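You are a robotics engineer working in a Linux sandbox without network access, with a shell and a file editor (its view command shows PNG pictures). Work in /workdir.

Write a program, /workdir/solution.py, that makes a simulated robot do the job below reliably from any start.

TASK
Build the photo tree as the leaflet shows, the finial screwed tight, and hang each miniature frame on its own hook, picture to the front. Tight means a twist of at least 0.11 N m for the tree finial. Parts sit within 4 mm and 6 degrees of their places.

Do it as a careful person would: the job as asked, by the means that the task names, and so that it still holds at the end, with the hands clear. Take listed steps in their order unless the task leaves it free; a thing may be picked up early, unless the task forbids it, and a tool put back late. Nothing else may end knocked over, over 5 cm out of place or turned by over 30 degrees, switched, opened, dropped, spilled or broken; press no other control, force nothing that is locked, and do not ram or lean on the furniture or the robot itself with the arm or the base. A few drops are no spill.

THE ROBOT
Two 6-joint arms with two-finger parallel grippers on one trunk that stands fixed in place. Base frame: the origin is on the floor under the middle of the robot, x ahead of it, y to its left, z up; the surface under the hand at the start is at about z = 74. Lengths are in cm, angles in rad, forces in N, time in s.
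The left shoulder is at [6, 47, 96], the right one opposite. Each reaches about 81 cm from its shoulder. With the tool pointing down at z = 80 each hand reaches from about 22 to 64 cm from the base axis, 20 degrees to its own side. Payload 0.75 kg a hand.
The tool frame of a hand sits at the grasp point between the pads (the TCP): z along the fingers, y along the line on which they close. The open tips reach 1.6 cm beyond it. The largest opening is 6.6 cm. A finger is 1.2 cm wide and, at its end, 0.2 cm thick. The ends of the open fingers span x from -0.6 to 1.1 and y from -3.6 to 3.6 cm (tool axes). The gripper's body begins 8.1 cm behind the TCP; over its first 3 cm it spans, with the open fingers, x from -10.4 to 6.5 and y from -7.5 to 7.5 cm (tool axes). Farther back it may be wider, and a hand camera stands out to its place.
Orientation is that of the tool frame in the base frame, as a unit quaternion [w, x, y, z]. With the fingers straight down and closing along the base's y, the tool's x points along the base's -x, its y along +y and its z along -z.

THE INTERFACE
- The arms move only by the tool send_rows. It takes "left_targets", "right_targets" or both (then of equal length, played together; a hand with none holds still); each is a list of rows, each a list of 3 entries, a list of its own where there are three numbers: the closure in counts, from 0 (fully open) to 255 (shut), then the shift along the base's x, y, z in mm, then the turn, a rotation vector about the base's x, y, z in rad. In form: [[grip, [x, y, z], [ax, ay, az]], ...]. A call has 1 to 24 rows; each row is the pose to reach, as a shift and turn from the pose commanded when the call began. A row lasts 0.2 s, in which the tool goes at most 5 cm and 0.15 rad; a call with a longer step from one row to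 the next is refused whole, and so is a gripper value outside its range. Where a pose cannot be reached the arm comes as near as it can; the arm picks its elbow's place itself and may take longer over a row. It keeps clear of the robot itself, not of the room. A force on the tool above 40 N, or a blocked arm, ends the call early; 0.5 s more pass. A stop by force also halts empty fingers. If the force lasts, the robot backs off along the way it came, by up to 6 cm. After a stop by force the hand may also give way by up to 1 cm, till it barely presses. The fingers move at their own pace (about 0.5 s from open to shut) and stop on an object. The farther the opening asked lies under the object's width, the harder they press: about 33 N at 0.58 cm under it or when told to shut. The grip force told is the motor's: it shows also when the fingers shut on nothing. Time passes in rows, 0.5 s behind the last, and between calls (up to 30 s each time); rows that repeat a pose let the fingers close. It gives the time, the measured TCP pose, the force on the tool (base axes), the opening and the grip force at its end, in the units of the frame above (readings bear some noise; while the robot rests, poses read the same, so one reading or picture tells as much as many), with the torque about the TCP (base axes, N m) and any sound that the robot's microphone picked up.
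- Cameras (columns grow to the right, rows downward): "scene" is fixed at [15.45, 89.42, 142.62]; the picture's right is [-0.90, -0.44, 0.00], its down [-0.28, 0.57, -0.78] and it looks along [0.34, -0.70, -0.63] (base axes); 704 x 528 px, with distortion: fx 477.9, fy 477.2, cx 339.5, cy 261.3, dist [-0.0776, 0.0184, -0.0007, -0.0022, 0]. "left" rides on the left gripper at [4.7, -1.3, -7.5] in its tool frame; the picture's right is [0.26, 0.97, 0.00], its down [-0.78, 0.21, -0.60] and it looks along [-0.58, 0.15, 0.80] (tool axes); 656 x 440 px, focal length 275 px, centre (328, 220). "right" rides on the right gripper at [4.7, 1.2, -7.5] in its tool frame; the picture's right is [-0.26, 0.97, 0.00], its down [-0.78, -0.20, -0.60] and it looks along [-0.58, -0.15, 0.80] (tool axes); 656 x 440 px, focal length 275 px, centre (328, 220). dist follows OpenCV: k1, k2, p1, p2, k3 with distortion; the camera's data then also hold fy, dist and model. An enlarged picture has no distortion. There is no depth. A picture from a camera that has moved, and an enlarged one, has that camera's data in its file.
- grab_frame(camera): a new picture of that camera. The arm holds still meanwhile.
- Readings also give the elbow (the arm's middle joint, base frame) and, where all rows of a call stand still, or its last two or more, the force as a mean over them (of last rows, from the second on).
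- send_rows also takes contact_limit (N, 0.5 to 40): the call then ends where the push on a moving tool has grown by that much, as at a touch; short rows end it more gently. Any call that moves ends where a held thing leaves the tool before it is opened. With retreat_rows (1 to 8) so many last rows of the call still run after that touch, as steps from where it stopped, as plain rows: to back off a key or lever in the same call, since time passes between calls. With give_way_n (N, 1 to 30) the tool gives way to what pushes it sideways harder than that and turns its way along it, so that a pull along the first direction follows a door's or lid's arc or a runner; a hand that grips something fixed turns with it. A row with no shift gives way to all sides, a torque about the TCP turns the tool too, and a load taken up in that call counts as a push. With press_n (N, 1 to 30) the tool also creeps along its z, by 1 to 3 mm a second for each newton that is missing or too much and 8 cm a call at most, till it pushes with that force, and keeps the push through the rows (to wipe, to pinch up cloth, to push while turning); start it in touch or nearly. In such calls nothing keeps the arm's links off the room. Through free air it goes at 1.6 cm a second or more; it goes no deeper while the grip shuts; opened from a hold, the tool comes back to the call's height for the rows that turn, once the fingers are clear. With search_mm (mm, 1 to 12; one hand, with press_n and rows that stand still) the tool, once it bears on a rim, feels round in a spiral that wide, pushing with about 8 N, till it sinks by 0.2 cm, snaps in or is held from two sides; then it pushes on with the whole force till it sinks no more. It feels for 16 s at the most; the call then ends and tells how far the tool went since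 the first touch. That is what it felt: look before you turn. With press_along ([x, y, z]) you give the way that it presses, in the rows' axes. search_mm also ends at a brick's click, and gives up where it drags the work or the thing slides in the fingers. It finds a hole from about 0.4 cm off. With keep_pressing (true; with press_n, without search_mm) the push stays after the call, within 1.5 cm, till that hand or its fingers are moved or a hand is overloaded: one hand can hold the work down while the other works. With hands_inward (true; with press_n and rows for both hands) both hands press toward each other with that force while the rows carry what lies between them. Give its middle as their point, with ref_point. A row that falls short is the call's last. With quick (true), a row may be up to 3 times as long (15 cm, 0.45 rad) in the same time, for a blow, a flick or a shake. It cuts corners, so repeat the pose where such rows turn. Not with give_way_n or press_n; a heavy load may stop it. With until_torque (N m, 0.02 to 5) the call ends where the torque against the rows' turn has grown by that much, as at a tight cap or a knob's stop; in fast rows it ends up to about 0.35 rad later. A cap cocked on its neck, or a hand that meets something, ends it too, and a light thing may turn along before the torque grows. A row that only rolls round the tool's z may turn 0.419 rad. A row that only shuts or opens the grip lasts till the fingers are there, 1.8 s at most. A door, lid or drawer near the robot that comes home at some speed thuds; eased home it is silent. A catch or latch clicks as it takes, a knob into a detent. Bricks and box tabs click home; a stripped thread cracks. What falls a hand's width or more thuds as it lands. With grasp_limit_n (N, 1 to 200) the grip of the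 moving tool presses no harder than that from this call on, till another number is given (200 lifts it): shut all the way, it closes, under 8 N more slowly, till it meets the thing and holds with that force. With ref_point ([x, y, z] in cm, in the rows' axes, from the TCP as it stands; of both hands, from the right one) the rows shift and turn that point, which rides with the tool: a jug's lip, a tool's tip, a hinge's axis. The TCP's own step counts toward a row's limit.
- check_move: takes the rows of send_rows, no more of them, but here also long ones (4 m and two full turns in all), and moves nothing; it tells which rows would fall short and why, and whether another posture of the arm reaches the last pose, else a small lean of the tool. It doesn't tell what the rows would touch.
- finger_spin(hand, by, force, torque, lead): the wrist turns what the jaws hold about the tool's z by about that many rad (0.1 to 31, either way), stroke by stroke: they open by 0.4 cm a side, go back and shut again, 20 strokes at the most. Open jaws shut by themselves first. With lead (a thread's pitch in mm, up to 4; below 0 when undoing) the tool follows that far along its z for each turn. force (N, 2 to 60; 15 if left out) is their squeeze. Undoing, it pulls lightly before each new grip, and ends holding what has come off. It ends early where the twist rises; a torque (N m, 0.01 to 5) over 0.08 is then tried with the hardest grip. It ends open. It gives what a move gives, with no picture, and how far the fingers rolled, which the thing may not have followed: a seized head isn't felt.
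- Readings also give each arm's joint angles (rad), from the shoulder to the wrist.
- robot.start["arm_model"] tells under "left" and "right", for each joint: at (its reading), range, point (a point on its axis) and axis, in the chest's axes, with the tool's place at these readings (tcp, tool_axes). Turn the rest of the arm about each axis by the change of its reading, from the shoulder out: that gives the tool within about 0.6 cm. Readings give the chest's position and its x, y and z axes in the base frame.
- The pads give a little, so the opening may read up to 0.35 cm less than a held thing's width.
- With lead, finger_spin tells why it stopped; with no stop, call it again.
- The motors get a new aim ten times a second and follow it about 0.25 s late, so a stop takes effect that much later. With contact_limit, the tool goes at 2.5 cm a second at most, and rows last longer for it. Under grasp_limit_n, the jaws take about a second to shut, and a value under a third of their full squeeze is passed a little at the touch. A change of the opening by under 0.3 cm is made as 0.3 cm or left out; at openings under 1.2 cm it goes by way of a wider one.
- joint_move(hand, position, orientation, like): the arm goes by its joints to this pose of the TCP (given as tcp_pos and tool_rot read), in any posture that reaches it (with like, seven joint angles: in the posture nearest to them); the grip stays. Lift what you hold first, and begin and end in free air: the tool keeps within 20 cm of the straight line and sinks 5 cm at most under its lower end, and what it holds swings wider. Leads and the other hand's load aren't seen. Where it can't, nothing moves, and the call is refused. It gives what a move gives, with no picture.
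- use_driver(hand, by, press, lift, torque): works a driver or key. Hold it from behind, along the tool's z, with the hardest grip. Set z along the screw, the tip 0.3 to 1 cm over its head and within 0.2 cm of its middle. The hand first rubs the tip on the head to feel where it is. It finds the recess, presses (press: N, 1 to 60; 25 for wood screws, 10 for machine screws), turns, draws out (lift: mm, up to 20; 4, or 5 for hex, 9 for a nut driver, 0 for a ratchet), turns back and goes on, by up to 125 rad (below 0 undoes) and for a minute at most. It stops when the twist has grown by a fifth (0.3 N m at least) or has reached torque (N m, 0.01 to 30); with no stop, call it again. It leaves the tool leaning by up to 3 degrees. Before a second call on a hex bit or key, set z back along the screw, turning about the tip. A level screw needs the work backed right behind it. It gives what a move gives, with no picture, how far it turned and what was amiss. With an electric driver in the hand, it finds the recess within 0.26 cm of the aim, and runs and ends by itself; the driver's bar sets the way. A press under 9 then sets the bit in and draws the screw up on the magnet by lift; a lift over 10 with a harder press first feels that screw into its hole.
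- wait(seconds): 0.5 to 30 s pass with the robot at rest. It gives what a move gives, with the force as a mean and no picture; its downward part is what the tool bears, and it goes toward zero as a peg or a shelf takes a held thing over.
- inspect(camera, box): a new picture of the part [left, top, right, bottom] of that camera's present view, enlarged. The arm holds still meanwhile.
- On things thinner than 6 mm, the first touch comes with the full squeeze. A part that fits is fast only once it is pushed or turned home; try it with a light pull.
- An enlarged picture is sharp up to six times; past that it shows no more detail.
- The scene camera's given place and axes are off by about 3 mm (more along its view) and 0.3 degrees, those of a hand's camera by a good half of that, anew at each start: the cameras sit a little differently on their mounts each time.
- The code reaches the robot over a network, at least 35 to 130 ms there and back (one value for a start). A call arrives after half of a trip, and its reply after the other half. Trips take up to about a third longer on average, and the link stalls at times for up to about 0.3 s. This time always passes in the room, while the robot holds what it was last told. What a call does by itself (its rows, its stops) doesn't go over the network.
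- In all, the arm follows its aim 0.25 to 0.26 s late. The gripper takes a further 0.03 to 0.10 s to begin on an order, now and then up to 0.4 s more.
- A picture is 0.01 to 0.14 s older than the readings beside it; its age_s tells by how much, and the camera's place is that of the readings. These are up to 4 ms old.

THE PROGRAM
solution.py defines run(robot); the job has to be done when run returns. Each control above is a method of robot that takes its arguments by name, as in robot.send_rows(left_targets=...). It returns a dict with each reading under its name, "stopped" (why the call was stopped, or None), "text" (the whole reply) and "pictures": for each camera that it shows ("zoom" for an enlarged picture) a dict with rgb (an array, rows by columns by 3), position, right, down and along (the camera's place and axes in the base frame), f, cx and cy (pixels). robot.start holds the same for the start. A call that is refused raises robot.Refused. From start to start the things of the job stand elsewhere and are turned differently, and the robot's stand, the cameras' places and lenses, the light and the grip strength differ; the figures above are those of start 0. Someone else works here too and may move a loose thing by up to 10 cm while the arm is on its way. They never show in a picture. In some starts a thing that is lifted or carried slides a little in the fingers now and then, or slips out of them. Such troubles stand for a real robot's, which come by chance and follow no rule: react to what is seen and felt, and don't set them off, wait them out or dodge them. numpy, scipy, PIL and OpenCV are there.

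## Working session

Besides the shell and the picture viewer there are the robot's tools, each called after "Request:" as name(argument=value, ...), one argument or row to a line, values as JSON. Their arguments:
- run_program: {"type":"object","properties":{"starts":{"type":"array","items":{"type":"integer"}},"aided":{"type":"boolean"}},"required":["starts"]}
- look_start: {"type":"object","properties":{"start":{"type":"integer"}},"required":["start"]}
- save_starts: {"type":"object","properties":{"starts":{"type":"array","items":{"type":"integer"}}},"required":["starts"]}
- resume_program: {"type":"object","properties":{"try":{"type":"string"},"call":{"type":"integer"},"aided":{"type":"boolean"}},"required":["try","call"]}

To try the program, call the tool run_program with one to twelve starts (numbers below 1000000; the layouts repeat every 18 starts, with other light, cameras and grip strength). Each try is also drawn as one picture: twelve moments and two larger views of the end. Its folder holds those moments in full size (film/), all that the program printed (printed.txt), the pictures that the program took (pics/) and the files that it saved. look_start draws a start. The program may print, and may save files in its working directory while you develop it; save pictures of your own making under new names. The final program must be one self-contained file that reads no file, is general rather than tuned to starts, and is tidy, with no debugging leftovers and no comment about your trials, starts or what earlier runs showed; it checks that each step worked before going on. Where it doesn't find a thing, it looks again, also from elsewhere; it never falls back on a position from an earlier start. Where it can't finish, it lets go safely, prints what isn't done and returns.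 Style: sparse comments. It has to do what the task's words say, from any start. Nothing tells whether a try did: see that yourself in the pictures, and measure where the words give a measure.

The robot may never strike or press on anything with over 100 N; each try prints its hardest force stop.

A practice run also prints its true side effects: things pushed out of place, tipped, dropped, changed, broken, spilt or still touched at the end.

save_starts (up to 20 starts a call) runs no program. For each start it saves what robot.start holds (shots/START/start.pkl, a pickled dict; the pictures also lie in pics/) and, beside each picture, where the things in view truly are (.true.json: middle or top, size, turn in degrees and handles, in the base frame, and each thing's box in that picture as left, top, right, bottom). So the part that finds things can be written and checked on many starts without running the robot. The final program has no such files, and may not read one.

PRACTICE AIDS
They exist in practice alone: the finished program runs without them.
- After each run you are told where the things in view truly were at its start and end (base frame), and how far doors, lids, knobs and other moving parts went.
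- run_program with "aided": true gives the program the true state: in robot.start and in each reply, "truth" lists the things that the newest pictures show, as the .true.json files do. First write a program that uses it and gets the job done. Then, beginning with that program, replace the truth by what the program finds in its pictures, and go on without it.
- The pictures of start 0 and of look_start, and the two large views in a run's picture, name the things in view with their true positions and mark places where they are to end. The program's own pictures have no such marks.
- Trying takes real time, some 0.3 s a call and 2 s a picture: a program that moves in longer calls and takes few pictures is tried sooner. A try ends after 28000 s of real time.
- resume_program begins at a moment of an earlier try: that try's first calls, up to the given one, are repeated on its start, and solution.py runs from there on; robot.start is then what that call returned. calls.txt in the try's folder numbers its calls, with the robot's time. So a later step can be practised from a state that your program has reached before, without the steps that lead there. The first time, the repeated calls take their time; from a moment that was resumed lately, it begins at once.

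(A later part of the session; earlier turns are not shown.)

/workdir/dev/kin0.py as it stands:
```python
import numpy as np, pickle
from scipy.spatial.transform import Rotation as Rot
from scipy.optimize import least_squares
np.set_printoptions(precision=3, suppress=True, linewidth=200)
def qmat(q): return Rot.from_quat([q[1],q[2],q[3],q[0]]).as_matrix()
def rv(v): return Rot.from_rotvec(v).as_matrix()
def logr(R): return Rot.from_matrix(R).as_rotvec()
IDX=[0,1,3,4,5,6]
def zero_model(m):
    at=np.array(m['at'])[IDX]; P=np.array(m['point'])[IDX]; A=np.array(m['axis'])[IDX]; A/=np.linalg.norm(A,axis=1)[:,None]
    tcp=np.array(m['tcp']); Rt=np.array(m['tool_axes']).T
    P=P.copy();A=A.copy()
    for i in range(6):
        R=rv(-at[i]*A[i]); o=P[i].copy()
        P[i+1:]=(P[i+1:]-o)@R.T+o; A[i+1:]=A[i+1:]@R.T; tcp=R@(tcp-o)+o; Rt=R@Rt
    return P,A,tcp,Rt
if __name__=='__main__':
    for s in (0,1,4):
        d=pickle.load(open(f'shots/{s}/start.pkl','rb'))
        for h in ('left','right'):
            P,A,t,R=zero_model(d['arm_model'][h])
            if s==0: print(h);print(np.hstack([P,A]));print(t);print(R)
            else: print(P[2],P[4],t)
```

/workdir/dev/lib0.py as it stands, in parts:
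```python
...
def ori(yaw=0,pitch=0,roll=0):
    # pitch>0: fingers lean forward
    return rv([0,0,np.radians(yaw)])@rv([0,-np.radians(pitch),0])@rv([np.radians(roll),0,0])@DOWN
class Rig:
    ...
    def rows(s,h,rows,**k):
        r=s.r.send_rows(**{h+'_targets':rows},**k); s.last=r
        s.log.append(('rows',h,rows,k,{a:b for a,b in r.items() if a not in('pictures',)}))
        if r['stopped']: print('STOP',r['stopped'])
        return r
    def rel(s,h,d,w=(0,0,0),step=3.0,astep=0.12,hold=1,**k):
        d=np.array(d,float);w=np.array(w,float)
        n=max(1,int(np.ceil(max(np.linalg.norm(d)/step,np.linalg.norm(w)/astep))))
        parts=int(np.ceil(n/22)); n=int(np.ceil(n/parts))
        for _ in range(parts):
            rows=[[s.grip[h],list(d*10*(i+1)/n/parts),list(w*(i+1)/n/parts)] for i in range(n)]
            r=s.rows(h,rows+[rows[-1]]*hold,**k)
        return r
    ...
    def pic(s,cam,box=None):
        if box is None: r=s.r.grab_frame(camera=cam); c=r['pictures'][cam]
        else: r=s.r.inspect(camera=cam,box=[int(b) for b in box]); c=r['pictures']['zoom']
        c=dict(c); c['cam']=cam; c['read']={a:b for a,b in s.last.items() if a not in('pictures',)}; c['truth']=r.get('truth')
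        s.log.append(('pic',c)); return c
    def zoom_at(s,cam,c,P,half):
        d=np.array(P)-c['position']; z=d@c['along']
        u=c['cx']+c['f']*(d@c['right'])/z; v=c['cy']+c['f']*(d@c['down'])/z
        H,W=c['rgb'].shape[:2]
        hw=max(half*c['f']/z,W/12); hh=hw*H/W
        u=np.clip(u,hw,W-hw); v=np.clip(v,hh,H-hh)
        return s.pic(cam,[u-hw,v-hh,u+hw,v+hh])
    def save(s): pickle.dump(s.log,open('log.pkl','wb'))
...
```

```bash
cd /workdir; cat >> dev/kin0.py <<'EOF'
class Kin:
    def __init__(s,h):
        sg=1 if h=='left' else -1; y=47*sg
        s.P=np.array([[6,y,96],[6,y,96],[11.955,y,126],[11.955,y,146],[11.955,y,156],[11.955,y,166]],float)
        s.A=np.array([[0,0,-sg],[0,1,0],[0,1,0],[0,0,-sg],[0,1,0],[0,0,-sg]],float)
        s.tcp=np.array([11.955,y,175.97])
    def fk(s,q):
        R=np.eye(3);t=np.zeros(3);P=[];A=[]
        for i in range(6):
            a=R@s.A[i]; p=R@s.P[i]+t; P.append(p);A.append(a)
            Q=rv(a*q[i]); R=Q@R; t=Q@(t-p)+p
        p=R@s.tcp+t; P=np.array(P);A=np.array(A)
        J=np.vstack([np.cross(A,p-P).T,A.T])
        return p,R,J,P,A
    def ik(s,p,R,q):
        q=np.array(q,float)
        for _ in range(30):
            p0,R0,J,_,_=s.fk(q); e=np.r_[p-p0,logr(R@R0.T)]
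            q+=np.linalg.solve(J,e)
            if np.abs(e).max()<1e-7: break
        return q
    def read(s,r,h):
        q0=np.array(r[h+'_joint angles'])[IDX]; p=np.array(r[h+'_tcp_pos']);R=qmat(r[h+'_tool_rot'])
        p0,R0,J,P,A=s.fk(q0); Je=np.zeros((3,6)); Je[:,:2]=np.cross(A[:2],P[2]-P[:2]).T
        M=np.vstack([J[:3]/0.01,J[3:]/0.0006,np.eye(6)/0.0003]); b=np.r_[(p-p0)/0.01,logr(R@R0.T)/0.0006,np.zeros(6)]
        return q0+np.linalg.lstsq(M,b,rcond=None)[0]
EOF
cat > /tmp/t.py <<'EOF'
import sys; sys.path.insert(0,'dev')
from kin0 import *
import matplotlib
EOF
python3 /tmp/t.py 2>&1 | tail -1
cat > dev/servo_an.py <<'EOF'
import sys; sys.path.insert(0,'dev')
from kin0 import *
def load(run,h):
    L=pickle.load(open(run+'/log.pkl','rb')); K=Kin(h); st=L[0][1]
    C=np.array(st[h+'_tcp_pos']);CR=qmat(st[h+'_tool_rot']); out=[]
    for e in L:
        if e[0]=='rows' and e[1]==h:
            C=C+np.array(e[2][-1][1])/10; CR=rv(e[2][-1][2])@CR; r=e[4]
            q=K.read(r,h); qc=K.ik(C,CR,q); p,R,J,P,A=K.fk(q)
            F=np.r_[np.array(r.get(h+'_mean force',r[h+'_wrist_force']))/100,r[h+'_ft_torque']]
            out.append((q,qc,J.T@F,p,C,p-np.array(r[h+'_tcp_pos'])))
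    return [np.array(x) for x in zip(*out)]
if __name__=='__main__':
    q,qc,tau,p,C,e=load(sys.argv[1],sys.argv[2])
    print('fk err',np.abs(e).max(0))
    for i in list(range(22))+list(range(22,54))+list(range(54,len(q),3))[:40]: print(i,np.round(q[i],3),np.round((qc[i]-q[i])*1000,1),np.round(tau[i],2),np.round(p[i]-C[i],2))
EOF
python3 dev/servo_an.py runs/007_start4 left | cut -c1-190 | head -62
```

```text
ModuleNotFoundError: No module named 'matplotlib'
fk err [0.03  0.025 0.029]
0 [ 0.403 -0.597  2.002  0.01   1.73   0.405] [  9.5 -11.6  45.6 -10.1 -26.8   7.1] [ 0.11 -0.34 -3.36  0.12 -2.    0.05] [ 0.28 -0.16  1.15]
1 [0.442 0.091 1.522 0.119 1.759 0.452] [ 12.9  11.8  14.7 -13.4 -14.8   4.4] [ 0.05  0.89  3.89 -0.42  1.73 -0.03] [0.04 0.19 0.87]
2 [ 0.562  0.121  1.475 -0.075  1.805 -0.316] [ 14.9  -1.9  33.3 -23.2 -41.4   7.4] [-0.39  0.6   3.22  0.07  1.85 -0.01] [-0.08  0.11  0.93]
3 [ 0.429 -0.002  1.635  0.157  1.566  1.461] [ -8.4 -14.6  30.6  10.4 -25.3 -10.1] [-0.14 -0.24 -4.24  0.24 -2.46 -0.02] [ 0.2  -0.18  0.37]
4 [0.344 0.439 1.155 0.091 1.714 0.356] [  6.1  13.    1.4 -16.8  -9.8  -0.4] [0.6  1.76 5.1  0.1  3.05 0.01] [-0.21  0.02  0.68]
5 [ 0.56   0.528  1.075  0.014  1.557 -1.007] [ 13.4 -15.9  48.6 -23.4 -66.    7.5] [-0.26  1.57  4.79 -0.14  3.68  0.06] [-0.1   0.3   0.66]
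6 [0.811 0.761 0.674 0.11  1.844 0.822] [ 6.2 12.   1.8 -5.2 -1.5  4.2] [ 0.28  3.21  6.07 -0.29  4.88 -0.05] [0.15 0.16 0.68]
7 [ 1.095  0.618  1.216 -0.328  1.204  1.194] [  5.2 -16.7  -1.7  -6.2  -5.2   9.9] [ 0.72 -0.81 -5.32 -0.36 -3.83  0.01] [ 0.04  0.33 -0.99]
8 [ 0.954  0.379  1.609 -0.077  0.649  0.215] [  6.8 -19.4   9.1 -42.3 -15.7  39.9] [ 0.64  0.4  -4.26 -0.02 -2.54 -0.05] [-0.15  0.02 -0.9 ]
9 [ 0.892  0.66   1.065 -0.034  1.4    0.894] [ -2.6  25.2 -25.2  -1.4  10.4   2.2] [ 0.2   2.27  5.7   0.03  3.83 -0.02] [-0.31  0.12  0.59]
10 [ 0.873  0.724  1.063  0.014  1.375 -0.693] [  7.1   3.1  18.2 -25.5 -41.7  10.9] [0.12 1.68 4.89 0.09 3.57 0.05] [-0.3   0.17  0.7 ]
11 [0.698 0.395 1.626 0.56  1.038 0.077] [  3.9 -13.6   1.7 -14.6 -15.3  10.4] [-1.07  0.22 -4.28  0.44 -2.81 -0.08] [-0.24  0.06 -0.48]
12 [ 1.033  0.637  1.143 -0.419  1.716  1.07 ] [  2.3  28.5 -19.2  -4.6   9.5  14.6] [-1.7   1.41  4.86  0.57  3.16 -0.04] [-0.08  0.2   0.76]
13 [ 0.845 -0.045  2.026 -0.066  1.021  0.365] [  4.8  -7.9  22.9 -20.2 -30.7  14.6] [ 0.48 -0.27 -4.04  0.03 -2.19 -0.01] [-0.05 -0.17  0.31]
14 [ 0.499 -0.412  2.227 -0.002  1.307  0.496] [ 11.6   8.6  26.1 -16.4 -28.3  18.4] [ 0.23 -0.35 -3.49  0.11 -2.36  0.03] [ 0.1  -0.11  0.95]
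15 [ 0.155  0.317  1.413  0.014  1.431 -1.937] [ -2.7 -11.5  45.5  -6.4 -69.7  -4.5] [0.37 1.39 4.9  0.24 2.79 0.05] [-0.26 -0.21  0.84]
16 [ 0.396  0.679  0.89   0.002  1.578 -2.217] [  1.8 -36.7  83.3   0.9 -89.8  -5.5] [-0.07  2.7   5.87 -0.04  4.18  0.05] [-0.04  0.14  0.54]
17 [ 0.74   0.581  0.852 -0.003  1.948  0.033] [ 10.9 -45.   38.6 -21.1 -32.2   3.2] [-0.16  3.23  2.1  -0.14 -0.16  0.02] [ 0.28 -0.11 -0.97]
18 [ 1.298  0.611  1.448 -0.948  1.061  1.767] [  3.3  23.7 -23.2   4.1  15.8  15.5] [-2.35  0.6   4.1   1.06  2.61  0.02] [0.03 0.23 0.54]
19 [0.918 0.787 0.553 0.138 1.909 0.974] [ -2.2   5.9  12.9  -0.9  -9.5 -10.7] [ 0.55  3.12  5.43 -0.21  4.77  0.04] [-0.13 -0.04  0.68]
20 [0.449 0.129 1.482 0.124 1.778 0.456] [  2.3 -14.1  24.7 -14.3 -14.6  -4.5] [-0.14 -0.08 -4.21  0.19 -3.16  0.03] [ 0.23 -0.32  0.24]
21 [ 0.834  0.421  1.435 -0.01   1.283  0.84 ] [  1.8  26.9 -16.8  -6.3  -4.9  -1.1] [-0.22  1.57  5.1   0.    3.41 -0.01] [-0.35  0.33  0.77]
22 [ 0.835  0.457  1.395 -0.002  1.286  0.829] [ -3.3  27.6 -19.3  -3.7   1.1  -1.5] [0.26 1.68 5.31 0.05 3.14 0.03] [-0.44  0.14  0.76]
23 [ 0.832  0.463  1.387 -0.003  1.287  0.826] [ -4.   26.9 -19.4  -3.    2.4  -1.7] [ 0.15  1.59  5.39 -0.03  3.21  0.03] [-0.44  0.11  0.73]
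24 [ 0.828  0.468  1.377 -0.002  1.29   0.82 ] [ -2.6  25.6 -17.2  -4.    3.    1. ] [-0.33  1.45  5.52 -0.21  3.33  0.03] [-0.36  0.09  0.73]
25 [ 0.822  0.474  1.367 -0.002  1.295  0.815] [ -0.2  24.5 -14.3  -3.8   1.2   3. ] [0.49 1.1  4.82 0.16 3.01 0.01] [-0.24  0.14  0.77]
26 [ 0.82   0.477  1.361 -0.002  1.299  0.813] [ -1.1  26.6 -16.8  -4.    0.7   1.6] [ 0.43  1.55  5.28  0.09  3.2  -0.01] [-0.33  0.16  0.8 ]
27 [ 0.817  0.483  1.354 -0.002  1.3    0.812] [ -1.1  25.1 -17.4  -3.5   2.7  -0. ] [ 0.2   1.51  5.26 -0.02  3.17  0.  ] [-0.31  0.15  0.71]
28 [ 0.814  0.489  1.343 -0.002  1.305  0.808] [ -0.3  24.3 -14.8  -3.7   0.3   0.9] [0.54 1.83 5.35 0.18 3.14 0.  ] [-0.27  0.16  0.75]
29 [ 0.81   0.494  1.335 -0.002  1.307  0.805] [ -0.   23.3 -15.   -3.8   2.3   1. ] [ 0.05  1.59  5.56 -0.05  3.41  0.03] [-0.24  0.14  0.7 ]
30 [ 0.809  0.5    1.325 -0.002  1.313  0.803] [ -1.5  22.8 -12.8  -4.   -1.1  -0.1] [0.29 1.9  5.42 0.02 3.19 0.01] [-0.3   0.09  0.74]
31 [ 0.808  0.501  1.324 -0.     1.314  0.803] [ 1.9 17.1 -4.  -5.4 -4.5  3.1] [ 0.2  -0.88 -0.52 -0.01  0.1  -0.03] [-0.09  0.08  0.72]
32 [ 0.808  0.501  1.325 -0.     1.312  0.803] [ 4.9 12.2  3.5 -5.4 -6.4  6. ] [-0.52 -1.94 -2.99 -0.33 -1.38 -0.05] [0.11 0.07 0.69]
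33 [ 0.811  0.5    1.332 -0.001  1.311  0.805] [ 5.2  8.3  4.1 -5.1 -8.4  6.9] [-0.19 -1.69 -3.75 -0.17 -1.94 -0.02] [0.1  0.12 0.52]
34 [ 0.815  0.499  1.339 -0.     1.309  0.809] [ 4.6  4.1  5.5 -5.3 -9.6  6.4] [-0.52 -1.4  -3.74 -0.31 -2.06 -0.03] [0.08 0.1  0.36]
35 [ 0.817  0.499  1.351 -0.     1.303  0.81 ] [ 5.4 -0.4  1.9 -5.2 -7.2  8.2] [-0.16 -1.21 -4.23 -0.12 -2.53 -0.02] [0.05 0.18 0.03]
36 [ 0.819  0.499  1.359 -0.001  1.298  0.812] [ 6.  -4.8  1.  -5.1 -5.2  9.1] [-0.34 -1.16 -4.25 -0.21 -2.56 -0.06] [ 0.07  0.2  -0.2 ]
37 [ 0.822  0.499  1.36  -0.     1.299  0.815] [ 6.1 -9.1  8.3 -5.4 -8.7  9.2] [-0.2  -1.38 -4.62 -0.19 -2.84 -0.03] [ 0.15  0.12 -0.2 ]
38 [ 0.826  0.497  1.37  -0.001  1.295  0.819] [  5.6 -12.5   5.8  -5.   -7.8   8.4] [-0.34 -1.39 -5.28 -0.21 -3.22 -0.07] [ 0.09  0.15 -0.43]
39 [ 0.83   0.498  1.375 -0.     1.292  0.822] [  4.9 -17.3   8.   -5.4  -8.1   8.3] [-0.28 -0.49 -4.67 -0.17 -3.16 -0.06] [ 0.08  0.1  -0.6 ]
40 [ 0.832  0.495  1.383 -0.     1.29   0.824] [  5.2 -19.    8.1  -5.1  -9.3   9.3] [-0.24 -0.82 -5.24 -0.14 -3.43 -0.02] [ 0.08  0.14 -0.67]
41 [ 0.836  0.489  1.393 -0.     1.286  0.827] [  5.1 -17.4   5.   -5.5  -8.5   9.4] [-0.72 -0.46 -5.29 -0.32 -3.63 -0.02] [ 0.02  0.18 -0.68]
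42 [ 0.836  0.485  1.4   -0.     1.283  0.829] [  7.7 -17.9   5.7  -5.2  -8.   10.8] [-0.33 -0.64 -5.23 -0.19 -3.52 -0.03] [ 0.14  0.24 -0.68]
43 [ 0.841  0.48   1.408 -0.     1.279  0.834] [  6.4 -17.8   4.8  -5.2  -6.9   8.7] [-0.08 -0.78 -5.34 -0.12 -3.51 -0.05] [ 0.09  0.2  -0.7 ]
44 [ 0.843  0.475  1.412 -0.     1.279  0.838] [  6.9 -17.2   7.7  -5.2 -10.    8.1] [ 0.31 -0.41 -4.93  0.05 -3.38 -0.04] [ 0.13  0.2  -0.59]
45 [0.849 0.471 1.421 0.    1.276 0.841] [  4.8 -17.    6.8  -5.6  -9.4   7.9] [-0.3  -0.31 -5.08 -0.14 -3.5  -0.01] [ 0.04  0.13 -0.61]
46 [ 0.853  0.465  1.429 -0.     1.272  0.846] [  3.5 -15.4   5.   -5.2  -8.5   6.6] [-0.36 -1.   -5.47 -0.2  -3.46 -0.04] [-0.02  0.12 -0.58]
47 [ 0.853  0.464  1.43  -0.     1.272  0.846] [  0.2 -10.8  -2.3  -5.2  -5.2   3.4] [ 0.14  0.79 -1.58  0.03 -1.58  0.01] [-0.22  0.11 -0.57]
48 [ 0.852  0.464  1.429 -0.     1.272  0.846] [-2.  -6.  -8.9 -5.3 -2.7 -0. ] [ 0.37  2.06  1.31  0.13 -0.08 -0.02] [-0.37  0.13 -0.54]
49 [ 0.848  0.464  1.425 -0.     1.272  0.841] [ -0.7  -2.  -11.7  -5.2  -0.2   1.7] [0.08 3.21 3.54 0.06 0.98 0.05] [-0.33  0.18 -0.42]
50 [ 0.845  0.464  1.419 -0.     1.276  0.84 ] [ -0.8   2.9 -13.5  -5.2  -0.9  -0.1] [0.37 2.39 3.29 0.15 1.16 0.04] [-0.36  0.2  -0.24]
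51 [ 0.841  0.464  1.408 -0.     1.279  0.836] [-0.8  7.6 -9.8 -5.5 -1.4  0.6] [0.48 2.44 4.46 0.18 2.05 0.04] [-0.29  0.11  0.08]
52 [ 0.838  0.464  1.405 -0.     1.281  0.831] [ -0.2  12.1 -14.   -5.4  -0.    2.2] [-0.1   2.02  4.2  -0.06  2.05  0.03] [-0.31  0.18  0.18]
53 [ 0.834  0.464  1.395 -0.     1.285  0.827] [  0.1  16.3 -11.6  -5.4  -1.    3.4] [-0.07  1.41  3.59 -0.01  1.97  0.05] [-0.26  0.14  0.44]
54 [ 0.832  0.465  1.389 -0.     1.286  0.824] [ -0.5  20.3 -13.7  -5.2   1.    3.2] [0.14 2.29 5.24 0.08 2.73 0.03] [-0.28  0.12  0.58]
57 [ 0.824  0.464  1.4   -0.     1.283  0.817] [-1.1  5.5  0.1 -5.3 -6.3  1.9] [ 0.36 -1.36 -3.84  0.12 -2.09 -0.01] [-0.18 -0.03  0.27]
60 [0.813 0.464 1.419 0.    1.277 0.806] [  1.6  -8.8   5.9  -5.8 -10.    4. ] [ 0.36 -0.98 -4.67  0.13 -2.87  0.03] [-0.08  0.03 -0.24]
63 [ 0.809  0.459  1.436 -0.     1.269  0.803] [ 2.7 -8.8 -4.1 -5.7 -5.   4.3] [ 0.13  1.44 -0.97  0.02 -1.45 -0.04] [-0.17  0.2  -0.52]
66 [0.813 0.459 1.422 0.    1.274 0.807] [  7.3   6.4 -13.3  -5.9  -0.1   9.4] [-0.47  2.22  3.7  -0.25  1.54 -0.04] [-0.08  0.42 -0.08]
69 [0.821 0.46  1.396 0.    1.286 0.813] [  7.9  20.3 -12.3  -6.   -2.5  11.1] [ 0.05  1.9   5.01  0.01  2.76 -0.03] [-0.02  0.41  0.61]
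72 [ 0.833  0.473  1.367 -0.     1.297  0.824] [ 4.4 22.2 -8.7 -5.4 -2.9  8.6] [-0.08  1.75  5.28 -0.06  3.08 -0.01] [-0.06  0.23  0.82]
```

```bash
cd /workdir; cat > /tmp/t.py <<'EOF'
import sys; sys.path.insert(0,'dev')
from kin0 import *
for run in ('runs/007_start4','runs/007_start22'):
  for h in ('left','right'):
    L=pickle.load(open(run+'/log.pkl','rb')); K=Kin(h); st=L[0][1]
    C=np.array(st[h+'_tcp_pos']);CR=np.diag([-1.,1,-1]); rows=[]
    qp=K.read(st,h)
    for e in L:
        if e[0]=='rows' and e[1]==h:
            C=C+np.array(e[2][-1][1])/10; CR=rv(e[2][-1][2])@CR; r=e[4]
            q=K.read(r,h); p,R,J,P,A=K.fk(q)
            rows.append((q,q-qp,C,CR,J,p,R,P,A)); qp=q
    # unknown: cmd offset(3), h(6), hload(2), sag(3)
    X=[];Y=[];I=[]
    for n,(q,dq,C,CR,J,p,R,P,A) in enumerate(rows):
        lag=np.linalg.solve(J,np.r_[C-p,logr(CR@R.T)]); Ji=np.linalg.inv(J)
        com=[(P[1]+P[2])/2,(P[2]+P[4])/2,P[4]+0.4*(p-P[4])]; m=[0.8,0.8,0.9]
        G=np.array([sum(m[k]*9.8*np.cross(A[i],com[k]-P[i])[2]/100 for k in range(3) if k>=[0,0,1,2,2,3][i]) for i in range(6)])
        for i in range(6):
            if abs(dq[i])>0.003:
                x=np.zeros(3+6+6+6); x[:3]=-Ji[i,:3]; x[3+i]=np.sign(dq[i]); 
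                if i in(1,2,4): x[9+i]=np.sign(dq[i])*abs(G[i]); x[15+i]=G[i]
                X.append(x);Y.append(lag[i]);I.append((n,i,G[i]))
    X=np.array(X);Y=np.array(Y);I=np.array(I)
    s=np.linalg.lstsq(X,Y,rcond=None)[0]; res=Y-X@s
    print(run,h,'off',s[:3],'h',s[3:9]*1000,'\n   hload',s[9:15]*1000,'sag',s[15:]*1000,'\n   rms',[round(1000*res[I[:,1]==i].std(),1) for i in range(6)], 'G',[(I[I[:,1]==i,2].min().round(1),I[I[:,1]==i,2].max().round(1)) for i in (1,2,4)])
    if h=='left': print([np.round(K.read(e[1],h)*1000,1) for e in L if e[0]=='wait'][:3])
EOF
python3 /tmp/t.py
```

```text
runs/007_start4 left off [0.072 0.126 1.085] h [ 3.287  5.053 52.466  2.564  4.722  3.702] 
   hload [  0.      1.962 -12.031  -0.    -44.988   0.   ] sag [ 0.     2.757  0.72   0.    42.7    0.   ] 
   rms [np.float64(1.7), np.float64(4.2), np.float64(5.1), np.float64(3.1), np.float64(5.1), np.float64(3.3)] G [(np.float64(-8.9), np.float64(-1.3)), (np.float64(-3.8), np.float64(-3.5)), (np.float64(-0.3), np.float64(0.2))]
[array([ 830.9,  475.1, 1381. ,   -2.9, 1288. ,  819.2]), array([ 830.9,  474.9, 1381.7,   -2.1, 1287.8,  819.1]), array([ 830.9,  474.9, 1381.7,   -2.1, 1287.8,  819.1])]
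runs/007_start4 right off [-0.051 -0.101  0.437] h [  2.611   4.488 -33.552   2.679   4.69    1.847] 
   hload [  0.      2.027  10.801  -0.    -59.352  -0.   ] sag [ 0.     3.166  0.796  0.    47.075  0.   ] 
   rms [np.float64(2.7), np.float64(3.6), np.float64(5.8), np.float64(5.2), np.float64(6.1), np.float64(3.7)] G [(np.float64(-8.9), np.float64(-1.3)), (np.float64(-3.8), np.float64(-3.5)), (np.float64(-0.3), np.float64(0.2))]
runs/007_start22 left off [0.059 0.112 0.989] h [ 3.551  4.684 31.441  3.264  3.774  4.098] 
   hload [ -0.      1.884  -6.576   0.    -43.294   0.   ] sag [ 0.     2.658  0.873  0.    30.727  0.   ] 
   rms [np.float64(2.0), np.float64(4.0), np.float64(5.7), np.float64(2.8), np.float64(5.4), np.float64(3.1)] G [(np.float64(-8.9), np.float64(-1.3)), (np.float64(-3.8), np.float64(-3.5)), (np.float64(-0.3), np.float64(0.2))]
[array([ 833.8,  471.2, 1387.6,   -3.7, 1282.6,  825.8]), array([ 833.7,  471.3, 1387.7,   -3.8, 1282.7,  825.8]), array([ 833.6,  471.4, 1388.3,   -3.8, 1281.2,  825.7])]
runs/007_start22 right off [ 0.055 -0.057  0.524] h [  2.806   0.841 -77.059   2.911   3.997   1.794] 
   hload [  0.      2.725  23.041   0.    -42.901   0.   ] sag [ 0.     3.169  0.684  0.    39.379  0.   ] 
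   rms [np.float64(2.8), np.float64(4.0), np.float64(6.2), np.float64(4.5), np.float64(4.4), np.float64(3.7)] G [(np.float64(-8.9), np.float64(-1.3)), (np.float64(-3.8), np.float64(-3.5)), (np.float64(-0.3), np.float64(0.2))]
```

```bash
cd /workdir; cat > /tmp/t.py <<'EOF'
import sys; sys.path.insert(0,'dev')
from kin0 import *
for run,h,off in (('runs/007_start4','left',[0.05,0.1,1.0]),('runs/007_start4','right',[0,-0.1,0.5])):
    L=pickle.load(open(run+'/log.pkl','rb')); K=Kin(h); st=L[0][1]
    C=np.array(st[h+'_tcp_pos'])+off;CR=np.diag([-1.,1,-1]); n=0
    qp=K.read(st,h)
    for e in L:
        if e[0]=='rows' and e[1]==h:
            C=C+np.array(e[2][-1][1])/10; CR=rv(e[2][-1][2])@CR; r=e[4]
            q=K.read(r,h); p,R,J,P,A=K.fk(q)
            lag=K.ik(C,CR,q)-q
            if n<24 : print(n,len(e[2]),round(r['t'],1),np.round(q,2),''.join('+' if d>.003 else '-' if d<-.003 else '0' for d in q-qp),np.round(lag*1000).astype(int))
            qp=q;n+=1
EOF
python3 /tmp/t.py
```

```text
0 17 4.0 [ 0.4  -0.6   2.    0.01  1.73  0.41] --+++- [ -8 -15  14   0  -5  -7]
1 8 9.5 [0.44 0.09 1.52 0.12 1.76 0.45] ++-+++ [ 5  1 -6 -5  4  4]
2 10 12.3 [ 0.56  0.12  1.48 -0.08  1.8  -0.32] ++--+- [  4  -6   4 -10 -12  -1]
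3 18 16.6 [ 0.43 -0.    1.64  0.16  1.57  1.46] --++-+ [ -8 -26  10   4  -8  -2]
4 11 19.6 [0.34 0.44 1.16 0.09 1.71 0.36] -+--+- [ -1   3 -16  -7   6  -1]
5 16 23.6 [ 0.56  0.53  1.08  0.01  1.56 -1.01] ++---- [  5 -12   9  -9 -23   1]
6 16 27.6 [0.81 0.76 0.67 0.11 1.84 0.82] ++-+++ [ 3 -3 -6 -1  5  6]
7 7 29.7 [ 1.09  0.62  1.22 -0.33  1.2   1.19] +-+--+ [  4 -39   6  -7  -7   6]
8 9 32.3 [ 0.95  0.38  1.61 -0.08  0.65  0.22] --++-- [ -1 -38   6 -13  -6  10]
9 10 35.1 [ 0.89  0.66  1.06 -0.03  1.4   0.89] -+-+++ [ -6   3 -19   1  11   0]
10 16 39.1 [ 0.87  0.72  1.06  0.01  1.37 -0.69] -+0+-- [ -1  -6   1  -9 -12   1]
11 13 42.4 [0.7  0.39 1.63 0.56 1.04 0.08] --++-+ [ -3 -33   1  -5  -4  11]
12 12 45.6 [ 1.03  0.64  1.14 -0.42  1.72  1.07] ++--++ [  1   5 -14  -7  10   7]
13 9 48.2 [ 0.84 -0.05  2.03 -0.07  1.02  0.36] --++-- [ -5 -30  13  -5 -12  -4]
14 8 50.5 [ 0.5  -0.41  2.23 -0.    1.31  0.5 ] --++++ [ -1 -11   7  -7  -4   5]
15 20 55.3 [ 0.15  0.32  1.41  0.01  1.43 -1.94] -+-++- [ -6  -6   3  -4 -17  -6]
16 8 57.7 [ 0.4   0.68  0.89  0.    1.58 -2.22] ++--+- [  0 -22  24  -1 -29  -5]
17 19 62.2 [ 0.74  0.58  0.85 -0.    1.95  0.03] +---++ [  3 -47   6  -8  -7   2]
18 13 65.7 [ 1.3   0.61  1.45 -0.95  1.06  1.77] +++--+ [ 2 -2 -9 -3 10 12]
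19 11 68.7 [0.92 0.79 0.55 0.14 1.91 0.97] -+-++- [-5 -6  0  1  0 -7]
20 11 71.6 [0.45 0.13 1.48 0.12 1.78 0.46] --+--- [ -5 -24   3  -6   4  -5]
21 10 74.4 [ 0.83  0.42  1.43 -0.01  1.28  0.84] ++---+ [ -2   5 -16  -3   0  -4]
22 3 75.6 [ 0.83  0.46  1.39 -0.    1.29  0.83] 0+-++- [ -7   6 -18   0   6  -4]
23 2 76.9 [ 0.83  0.46  1.39 -0.    1.29  0.83] 0+-000 [ -8   5 -18   1   7  -5]
0 9 6.5 [ 0.4  -0.6   2.03  0.    1.71  0.4 ] +-+0++ [  6 -16   7  -3   4   9]
1 8 267.0 [0.45 0.1  1.51 0.11 1.76 0.46] ++-+++ [ 0  0 -9  8  8  5]
2 10 269.8 [ 0.56  0.12  1.47 -0.07  1.81 -0.31] ++--+- [ 4 -5 -5 -7  0 -2]
3 18 274.3 [ 0.43 -0.    1.64  0.16  1.56  1.46] --++-+ [-10 -28   1  11   1  -5]
4 11 277.4 [0.41 0.17 1.54 0.11 1.59 0.4 ] -+--+- [  0   0 -13  -7   7   2]
5 16 281.3 [ 0.66  0.28  1.46  0.01  1.41 -0.9 ] ++---- [  6  -9   2 -12 -13  -1]
6 16 285.3 [0.81 0.75 0.7  0.11 1.83 0.82] ++-+++ [ -1   4 -26   3  17   2]
7 7 287.5 [ 1.09  0.62  1.22 -0.33  1.19  1.19] +-+--+ [  1 -43  -3   1   6  -1]
8 9 290.1 [ 0.95  0.38  1.61 -0.08  0.66  0.23] --++-- [ -3 -40  -5  -1   8  -3]
9 10 292.8 [ 0.89  0.66  1.05 -0.03  1.41  0.89] -+-+++ [ -4  -3 -13   4   8   3]
10 16 296.8 [ 0.87  0.72  1.07  0.01  1.37 -0.69] -+++-- [ 1 -4 -3 -8 -2  3]
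11 13 300.1 [0.69 0.4  1.63 0.57 1.04 0.07] --++-+ [  0 -41   1  -2   1   7]
12 12 303.3 [ 1.04  0.64  1.14 -0.42  1.72  1.07] ++--++ [  1  -2 -17  -3  15   2]
13 9 305.9 [ 0.84 -0.05  2.03 -0.06  1.02  0.35] --++-- [ -4 -27  -2   1   6  -3]
14 8 308.3 [ 0.51 -0.41  2.23 -0.01  1.31  0.5 ] --++++ [ -7 -13  -6   6  13   1]
15 20 313.1 [ 0.2   0.    1.83  0.01  1.34 -1.88] -+-++- [  0 -12   0  -7 -11  -1]
16 7 315.4 [ 0.54  0.17  1.69  0.01  1.28 -2.07] ++-0-- [  6  -7  -4  -9 -17   5]
17 19 320.0 [ 0.74  0.56  0.84 -0.01  1.94  0.03] ++--++ [  3  -5 -11  -1  11   8]
18 12 323.2 [ 1.29  0.64  1.44 -0.92  1.04  1.77] +++--+ [  2  -7 -13   3   4  -3]
19 11 326.1 [0.92 0.8  0.52 0.14 1.92 0.97] -+-++- [-4 -7 -3  8  6 -2]
20 11 329.1 [0.45 0.13 1.49 0.12 1.77 0.46] --+--- [ -8 -27  -8  -1  19  -4]
21 10 331.9 [ 0.83  0.42  1.44 -0.01  1.29  0.83] ++---+ [ -3  -1 -20   2   7   0]
22 3 333.1 [ 0.83  0.46  1.39 -0.01  1.29  0.83] 0+-+00 [ -7   0 -20   8  12  -3]
23 2 334.2 [ 0.83  0.46  1.39 -0.    1.29  0.83] -+-000 [ -6   1 -23   7  15  -7]
```

```bash
mkdir -p /workdir/src; cd /workdir; cat > src/a_geom.py <<'EOF'
"""Builds the photo tree with two soft arms, guided by fitting part models to camera edges."""
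import itertools

import cv2
import numpy as np
from scipy.spatial import ConvexHull
from scipy.spatial.transform import Rotation

# Lengths are in cm. Poses are 4x4 matrices. A part's own axes: x right, y back, z up.
TABLE = 74.0
X, Y, Z = np.eye(3)
DEG = np.pi / 180


class Trouble(Exception):
    """A step did not work."""


# ---------------------------------------------------------------- geometry

def rot(v):
    return cv2.Rodrigues(np.asarray(v, float))[0]


def rotvec(R):
    return Rotation.from_matrix(R[:3, :3]).as_rotvec()


def pose(p=(0, 0, 0), R=None):
    T = np.eye(4)
    T[:3, 3] = p
    if R is not None:
        T[:3, :3] = R[:3, :3]
    return T


def shift(x=0.0, y=0.0, z=0.0):
    return pose((x, y, z))


def turn(axis, degrees):
    return pose(R=rot(np.asarray(axis) * degrees * DEG))


def inv(T):
    return pose(-T[:3, :3].T @ T[:3, 3], T[:3, :3].T)


def apply(T, P):
    return np.asarray(P, float) @ T[:3, :3].T + T[:3, 3]


def unit(v):
    return v / (np.linalg.norm(v, axis=-1, keepdims=True) + 1e-12)


def gap(A, B):
    """Shift and turn, in base axes, that lead from pose B to pose A."""
    return np.r_[A[:3, 3] - B[:3, 3], rotvec(A[:3, :3] @ B[:3, :3].T)]


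def nudged(T, d):
    return pose(T[:3, 3] + d[:3], rot(d[3:]) @ T[:3, :3])


def skew(v):
    return np.array([[0, -v[2], v[1]], [v[2], 0, -v[0]], [-v[1], v[0], 0]])


def yaw_of(T):
    return np.arctan2(T[1, 0], T[0, 0]) / DEG


def tilt_of(T):
    return np.arccos(np.clip(T[2, 2], -1, 1)) / DEG


def wrap(degrees, period=360.0):
    return (degrees + period / 2) % period - period / 2


def levelled(T):
    return pose(T[:3, 3]) @ turn(Z, yaw_of(T))

EOF
cat > src/b_models.py <<'EOF'

# ---------------------------------------------------------------- shapes

class Solid:
    """A convex piece. Edges of faces whose normal is in `seams` are joints, not outlines."""

    def __init__(self, points, stuff, seams=(), creases=True, drawn=True):
        hull = ConvexHull(points)
        self.points, self.stuff = hull.points[hull.vertices], stuff
        self.planes = hull.equations[np.unique(hull.equations.round(4), axis=0, return_index=True)[1]]
        self.edges = []
        normals = hull.equations[:, :3]
        for i, k in itertools.product(range(len(normals) if drawn else 0), range(3)):
            j = hull.neighbors[i, k]
            bend = normals[i] @ normals[j]
            if j > i and bend < 0.9999 and all(max(normals[i] @ s, normals[j] @ s) < 0.999 for s in seams):
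                a, b = hull.points[np.delete(hull.simplices[i], k)]
                self.edges.append(np.r_[a, b, normals[i], normals[j], creases and bend < 0.85])


def box(size, centre, stuff, **kw):
    return Solid(np.array(list(itertools.product((-0.5, 0.5), repeat=3))) * size + centre, stuff, **kw)


def rod(a, b, ra, rb, stuff, n=12, ends=(False, False), **kw):
    a, b = np.array(a, float), np.array(b, float)
    axis = unit(b - a)
    u = unit(np.cross(axis, Y if abs(axis[1]) < 0.9 else X))
    t = (np.arange(n) + 0.5) * 2 * np.pi / n
    ring = np.outer(np.cos(t), u) + np.outer(np.sin(t), np.cross(axis, u))
    seams = [s for s, shown in zip((-axis, axis), ends) if not shown]
    return Solid(np.vstack([a + ra * ring, b + rb * ring]), stuff, seams, **kw)


def drum(z0, z1, r0, r1, stuff, n=32, ends=(True, True), **kw):
    return rod(Z * z0, Z * z1, r0, r1, stuff, n, ends, **kw)


def outline(corners, normal):
    """Edges drawn on a face, such as the rim of a hole."""
    corners = np.array(corners, float)
    return [np.r_[a, b, normal, normal, 1] for a, b in zip(corners, np.roll(corners, -1, 0))]


def rectangle(w, d, centre, normal=Z):
    u, v = (X, Y) if abs(normal[2]) else (X, Z)
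    return outline([centre + u * i * w / 2 + v * j * d / 2 for i, j in ((1, 1), (-1, 1), (-1, -1), (1, -1))], normal)


class Model:
    def __init__(self, solids, marks=()):
        self.solids = solids
        edges = [e for s in solids for e in s.edges] + list(marks)
        self.stuff = np.array([s.stuff for s in solids for _ in s.edges] + [""] * len(marks))
        E = np.array(edges).reshape(-1, 13)
        self.a, self.b, self.n1, self.n2, self.crease = E[:, :3], E[:, 3:6], E[:, 6:9], E[:, 9:12], E[:, 12] > 0
        self.points = np.vstack([s.points for s in solids])
        self.centre = (self.points.min(0) + self.points.max(0)) / 2
        self.radius = np.linalg.norm(self.points - self.centre, axis=1).max()
        self.planes = np.vstack([s.planes for s in solids])
        self.first = np.cumsum([0] + [len(s.planes) for s in solids[:-1]])

    def hides(self, eye, P, grow=0.0, skin=0.03):
        """Which points lie behind or in the model, as seen from the eye (all in the model's axes)."""
        ray = unit(P - eye)
        near = np.linalg.norm(np.cross(self.centre - eye, ray), axis=1) < self.radius + 2 * grow
        hidden = np.zeros(len(P), bool)
        if near.any():
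            N = self.planes[:, :3]
            start = N @ eye + self.planes[:, 3] - grow + 0.012
            rate = ray[near] @ N.T
            t = -start / np.where(abs(rate) < 1e-9, 1e-9, rate)
            enter = np.maximum.reduceat(np.where(rate <= -1e-9, t, 0), self.first, 1)
            leave = np.minimum.reduceat(np.where(rate > -1e-9, t, 1e9), self.first, 1)
            reach = np.linalg.norm(P[near] - eye, axis=1)[:, None] - skin
            hidden[near] = (enter < np.minimum(leave, reach)).any(1)
        return hidden

    def depth(self, P):
        """Roughly how far points lie outside the model (negative inside)."""
        return np.maximum.reduceat(P @ self.planes[:, :3].T + self.planes[:, 3], self.first, 1).min(1)

EOF
cat > dev/common.py <<'EOF'
import sys,pickle,glob,json,os
import numpy as np
from PIL import Image, ImageDraw
np.set_printoptions(precision=3, suppress=True, linewidth=200)
def source(upto='z'):
    return ''.join(open(f).read() for f in sorted(glob.glob('/workdir/src/*.py')) if os.path.basename(f)[0]<=upto)
def rundir(run): return sorted(glob.glob(f'/workdir/runs/{run}*'))[0]
def loadlog(run): return pickle.load(open(rundir(run)+'/log.pkl','rb'))
def bright(a): return (255*(np.clip(a,0,255)/255.)**0.7).astype(np.uint8)
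def sheet(ims,cols=3,sc=1.0,out='/tmp/m.png',labels=None):
    ims=[Image.fromarray(i) for i in ims]
    W=int(max(i.width for i in ims)*sc);H=int(max(i.height for i in ims)*sc)
    m=Image.new('RGB',(W*min(cols,len(ims)),H*((len(ims)+cols-1)//cols)))
    for k,i in enumerate(ims):
        if sc!=1: i=i.resize((int(i.width*sc),int(i.height*sc)),Image.LANCZOS)
        if labels: ImageDraw.Draw(i).text((3,3),str(labels[k]),fill=(255,255,0))
        m.paste(i,((k%cols)*W,(k//cols)*H))
    m.save(out)
EOF
cat > dev/e4.py <<'EOF'
def run(robot):
    g=Rig(robot); g.log.append(('start',{a:b for a,b in robot.start.items() if a!='pictures'}))
    def go(h,p,R): 
        p0,R0=g.pose(h); g.rel(h,np.array(p)-p0,logr(R@R0.T),hold=2)
    def views(h,p,R,Z):
        go(h,p,R); go(h,p,R); c=g.pic(h)
        for P,hf in Z: g.zoom_at(h,c,P,hf)
    try:
        go('left',[22,40,108],ori(0)); go('right',[22,-40,108],ori(0))
        c=g.pic('scene')
        for P,hf in (([45,-8,76],8),([42,37,77],12),([46,26,77],12),([36,19,78],12),([46,-40,78],12)): g.zoom_at('scene',c,P,hf)
        for gr in (60,120,180,215,255):
            g.grip['left']=g.grip['right']=gr
            for h in('left','right'):
                g.rel(h,[0,0,0],hold=3); c=g.pic(h); g.pic(h,[230,90,430,224])
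        g.grip['left']=g.grip['right']=0
        for h in('left','right'):
            g.rel(h,[0,0,0],hold=3); c=g.pic(h); g.pic(h,[170,90,500,311])
        B=[([41,37.9,77],9),([44.6,31.6,77],7),([48.5,25.1,77],7)]
        T=[([42.8,18.1,79],8),([35.8,18.7,79],8)]
        go('left',[36,25,100],ori(0))
        views('left',[44,32,92],ori(0,-15),B+T)
        views('left',[42,40,88],ori(-90,0),B+T+[([28,38,78],5),([54,35,78],5)])
        views('left',[44,46,84],ori(-90,40),B+T+[([28,38,78],5),([54,35,78],5),([27.7,21.8,76],4)])
        go('left',[40,30,96],ori(-45))
        views('left',[27,30,84],ori(0,20),B+T+[([28,37,78],4),([35,31,78],4)])
        go('left',[36,28,96],ori(0))
        views('left',[46,24,92],ori(80,-10),B+T)
        go('left',[36,34,96],ori(-45))
        views('left',[28,29,80],ori(-90,45),T+[([27.7,21.8,76],3)])
        go('left',[30,34,100],ori(-45))
        go('left',[22,40,108],ori(0))
        Fr=[([42.1,-39.9,79],7),([41.5,-31.6,79],7),([33.6,-40.5,76],5),([42.1,-39.9,81.5],3)]
        views('right',[38,-36,92],ori(0,-5),Fr)
        views('right',[36,-38,84],ori(10,35),Fr)
        go('right',[38,-40,96],ori(40,0))
        views('right',[42,-48,90],ori(70,0),Fr)
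        go('right',[38,-30,96],ori(0,0))
        views('right',[42,-27,88],ori(-70,0),Fr)
        go('right',[36,-18,96],ori(0,0))
        Ft=[([45,-8,76],9),([45,-8,76.5],2.5),([41,-8,75.8],4.5)]
        views('right',[43,-8,86],ori(0,-10),Ft)
        views('right',[38,-12,80],ori(30,40),Ft)
        go('right',[40,-14,90],ori(60,10))
        views('right',[45,-14,82],ori(90,20),Ft)
        go('right',[40,-14,98],ori(0,0))
    finally: g.save()
EOF
cat dev/lib0.py dev/e4.py > solution.py
```

```text
(no output)
```

Request:
run_program(
  starts=[4],
)

```text
start 4: the program ran to its end; ended at 121 s after 154 calls; force stops 0; side effects: none; picture: runs/008_start4/film.png
truly, at the start (base frame, cm): plain trunk piece middle [49.8, 17.4, 79.1], turned -96.0 degrees; long branch middle [41.1, 36.9, 77.5], turned -6.0 degrees; plain trunk piece middle [42.8, 18.1, 79.1], turned -96.0 degrees; middle branch middle [44.5, 30.6, 77.5], turned -6.0 degrees; threaded trunk piece middle [35.8, 18.7, 78.8], turned -96.0 degrees; short branch middle [48.4, 24.1, 77.5], turned -6.0 degrees; title plate middle [33.6, -40.5, 76.0], turned -86.0 degrees; red miniature frame middle [42.1, -39.9, 78.6], turned -86.0 degrees; blue miniature frame middle [50.0, -31.0, 78.6], turned -86.0 degrees; green miniature frame middle [42.7, -48.2, 78.6], turned -86.0 degrees; yellow miniature frame middle [50.6, -39.3, 78.6], turned -86.0 degrees; white miniature frame middle [51.1, -47.6, 78.6], turned -86.0 degrees; purple miniature frame middle [41.5, -31.6, 78.6], turned -86.0 degrees; tree finial middle [27.7, 21.8, 76.1], turned 52.0 degrees; tree foot middle [45.0, -8.0, 75.8], turned -90.0 degrees; miniature board middle [41.1, -40.0, 74.8], turned -86.0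 degrees
truly, at the end (base frame, cm): plain trunk piece middle [49.8, 17.4, 79.1], turned -96.0 degrees; long branch middle [41.1, 36.9, 77.5], turned -6.0 degrees; plain trunk piece middle [42.8, 18.1, 79.1], turned -96.0 degrees; middle branch middle [44.5, 30.6, 77.5], turned -6.0 degrees; threaded trunk piece middle [35.8, 18.7, 78.8], turned -96.0 degrees; short branch middle [48.4, 24.1, 77.5], turned -6.0 degrees; title plate middle [33.6, -40.5, 76.0], turned -86.0 degrees; red miniature frame middle [42.1, -39.9, 78.6], turned -86.0 degrees; blue miniature frame middle [50.0, -31.0, 78.6], turned -86.0 degrees; green miniature frame middle [42.7, -48.2, 78.6], turned -86.0 degrees; yellow miniature frame middle [50.6, -39.3, 78.6], turned -86.0 degrees; white miniature frame middle [51.1, -47.6, 78.6], turned -86.0 degrees; purple miniature frame middle [41.5, -31.6, 78.6], turned -86.0 degrees; tree finial middle [27.7, 21.8, 76.1], turned 52.0 degrees; tree foot middle [45.0, -8.0, 75.8], turned -90.0 degrees; miniature board middle [41.1, -40.0, 74.8], turned -86.0 degrees
```

```bash
cd /workdir; cat > /tmp/t.py <<'EOF'
import sys; sys.path.insert(0,'dev')
from common import *
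P=[e[1] for e in loadlog('008') if e[0]=='pic']
print([(i,c['cam'][0]) for i,c in enumerate(P) if c['f']<300], len(P))
sel=[int(a) for a in sys.argv[1:]]
sheet([bright(P[i]['rgb'][::-1,::-1]) for i in sel],3,0.9,labels=sel)
EOF
python3 /tmp/t.py 45 46 47 48 49 52 71 72 73
```

```text
[(6, 'l'), (8, 'r'), (10, 'l'), (12, 'r'), (14, 'l'), (16, 'r'), (18, 'l'), (20, 'r'), (22, 'l'), (24, 'r'), (26, 'l'), (28, 'r'), (30, 'l'), (36, 'l'), (44, 'l'), (53, 'l'), (61, 'l'), (67, 'l'), (71, 'r'), (76, 'r'), (81, 'r'), (86, 'r'), (91, 'r'), (95, 'r'), (99, 'r')] 103
```

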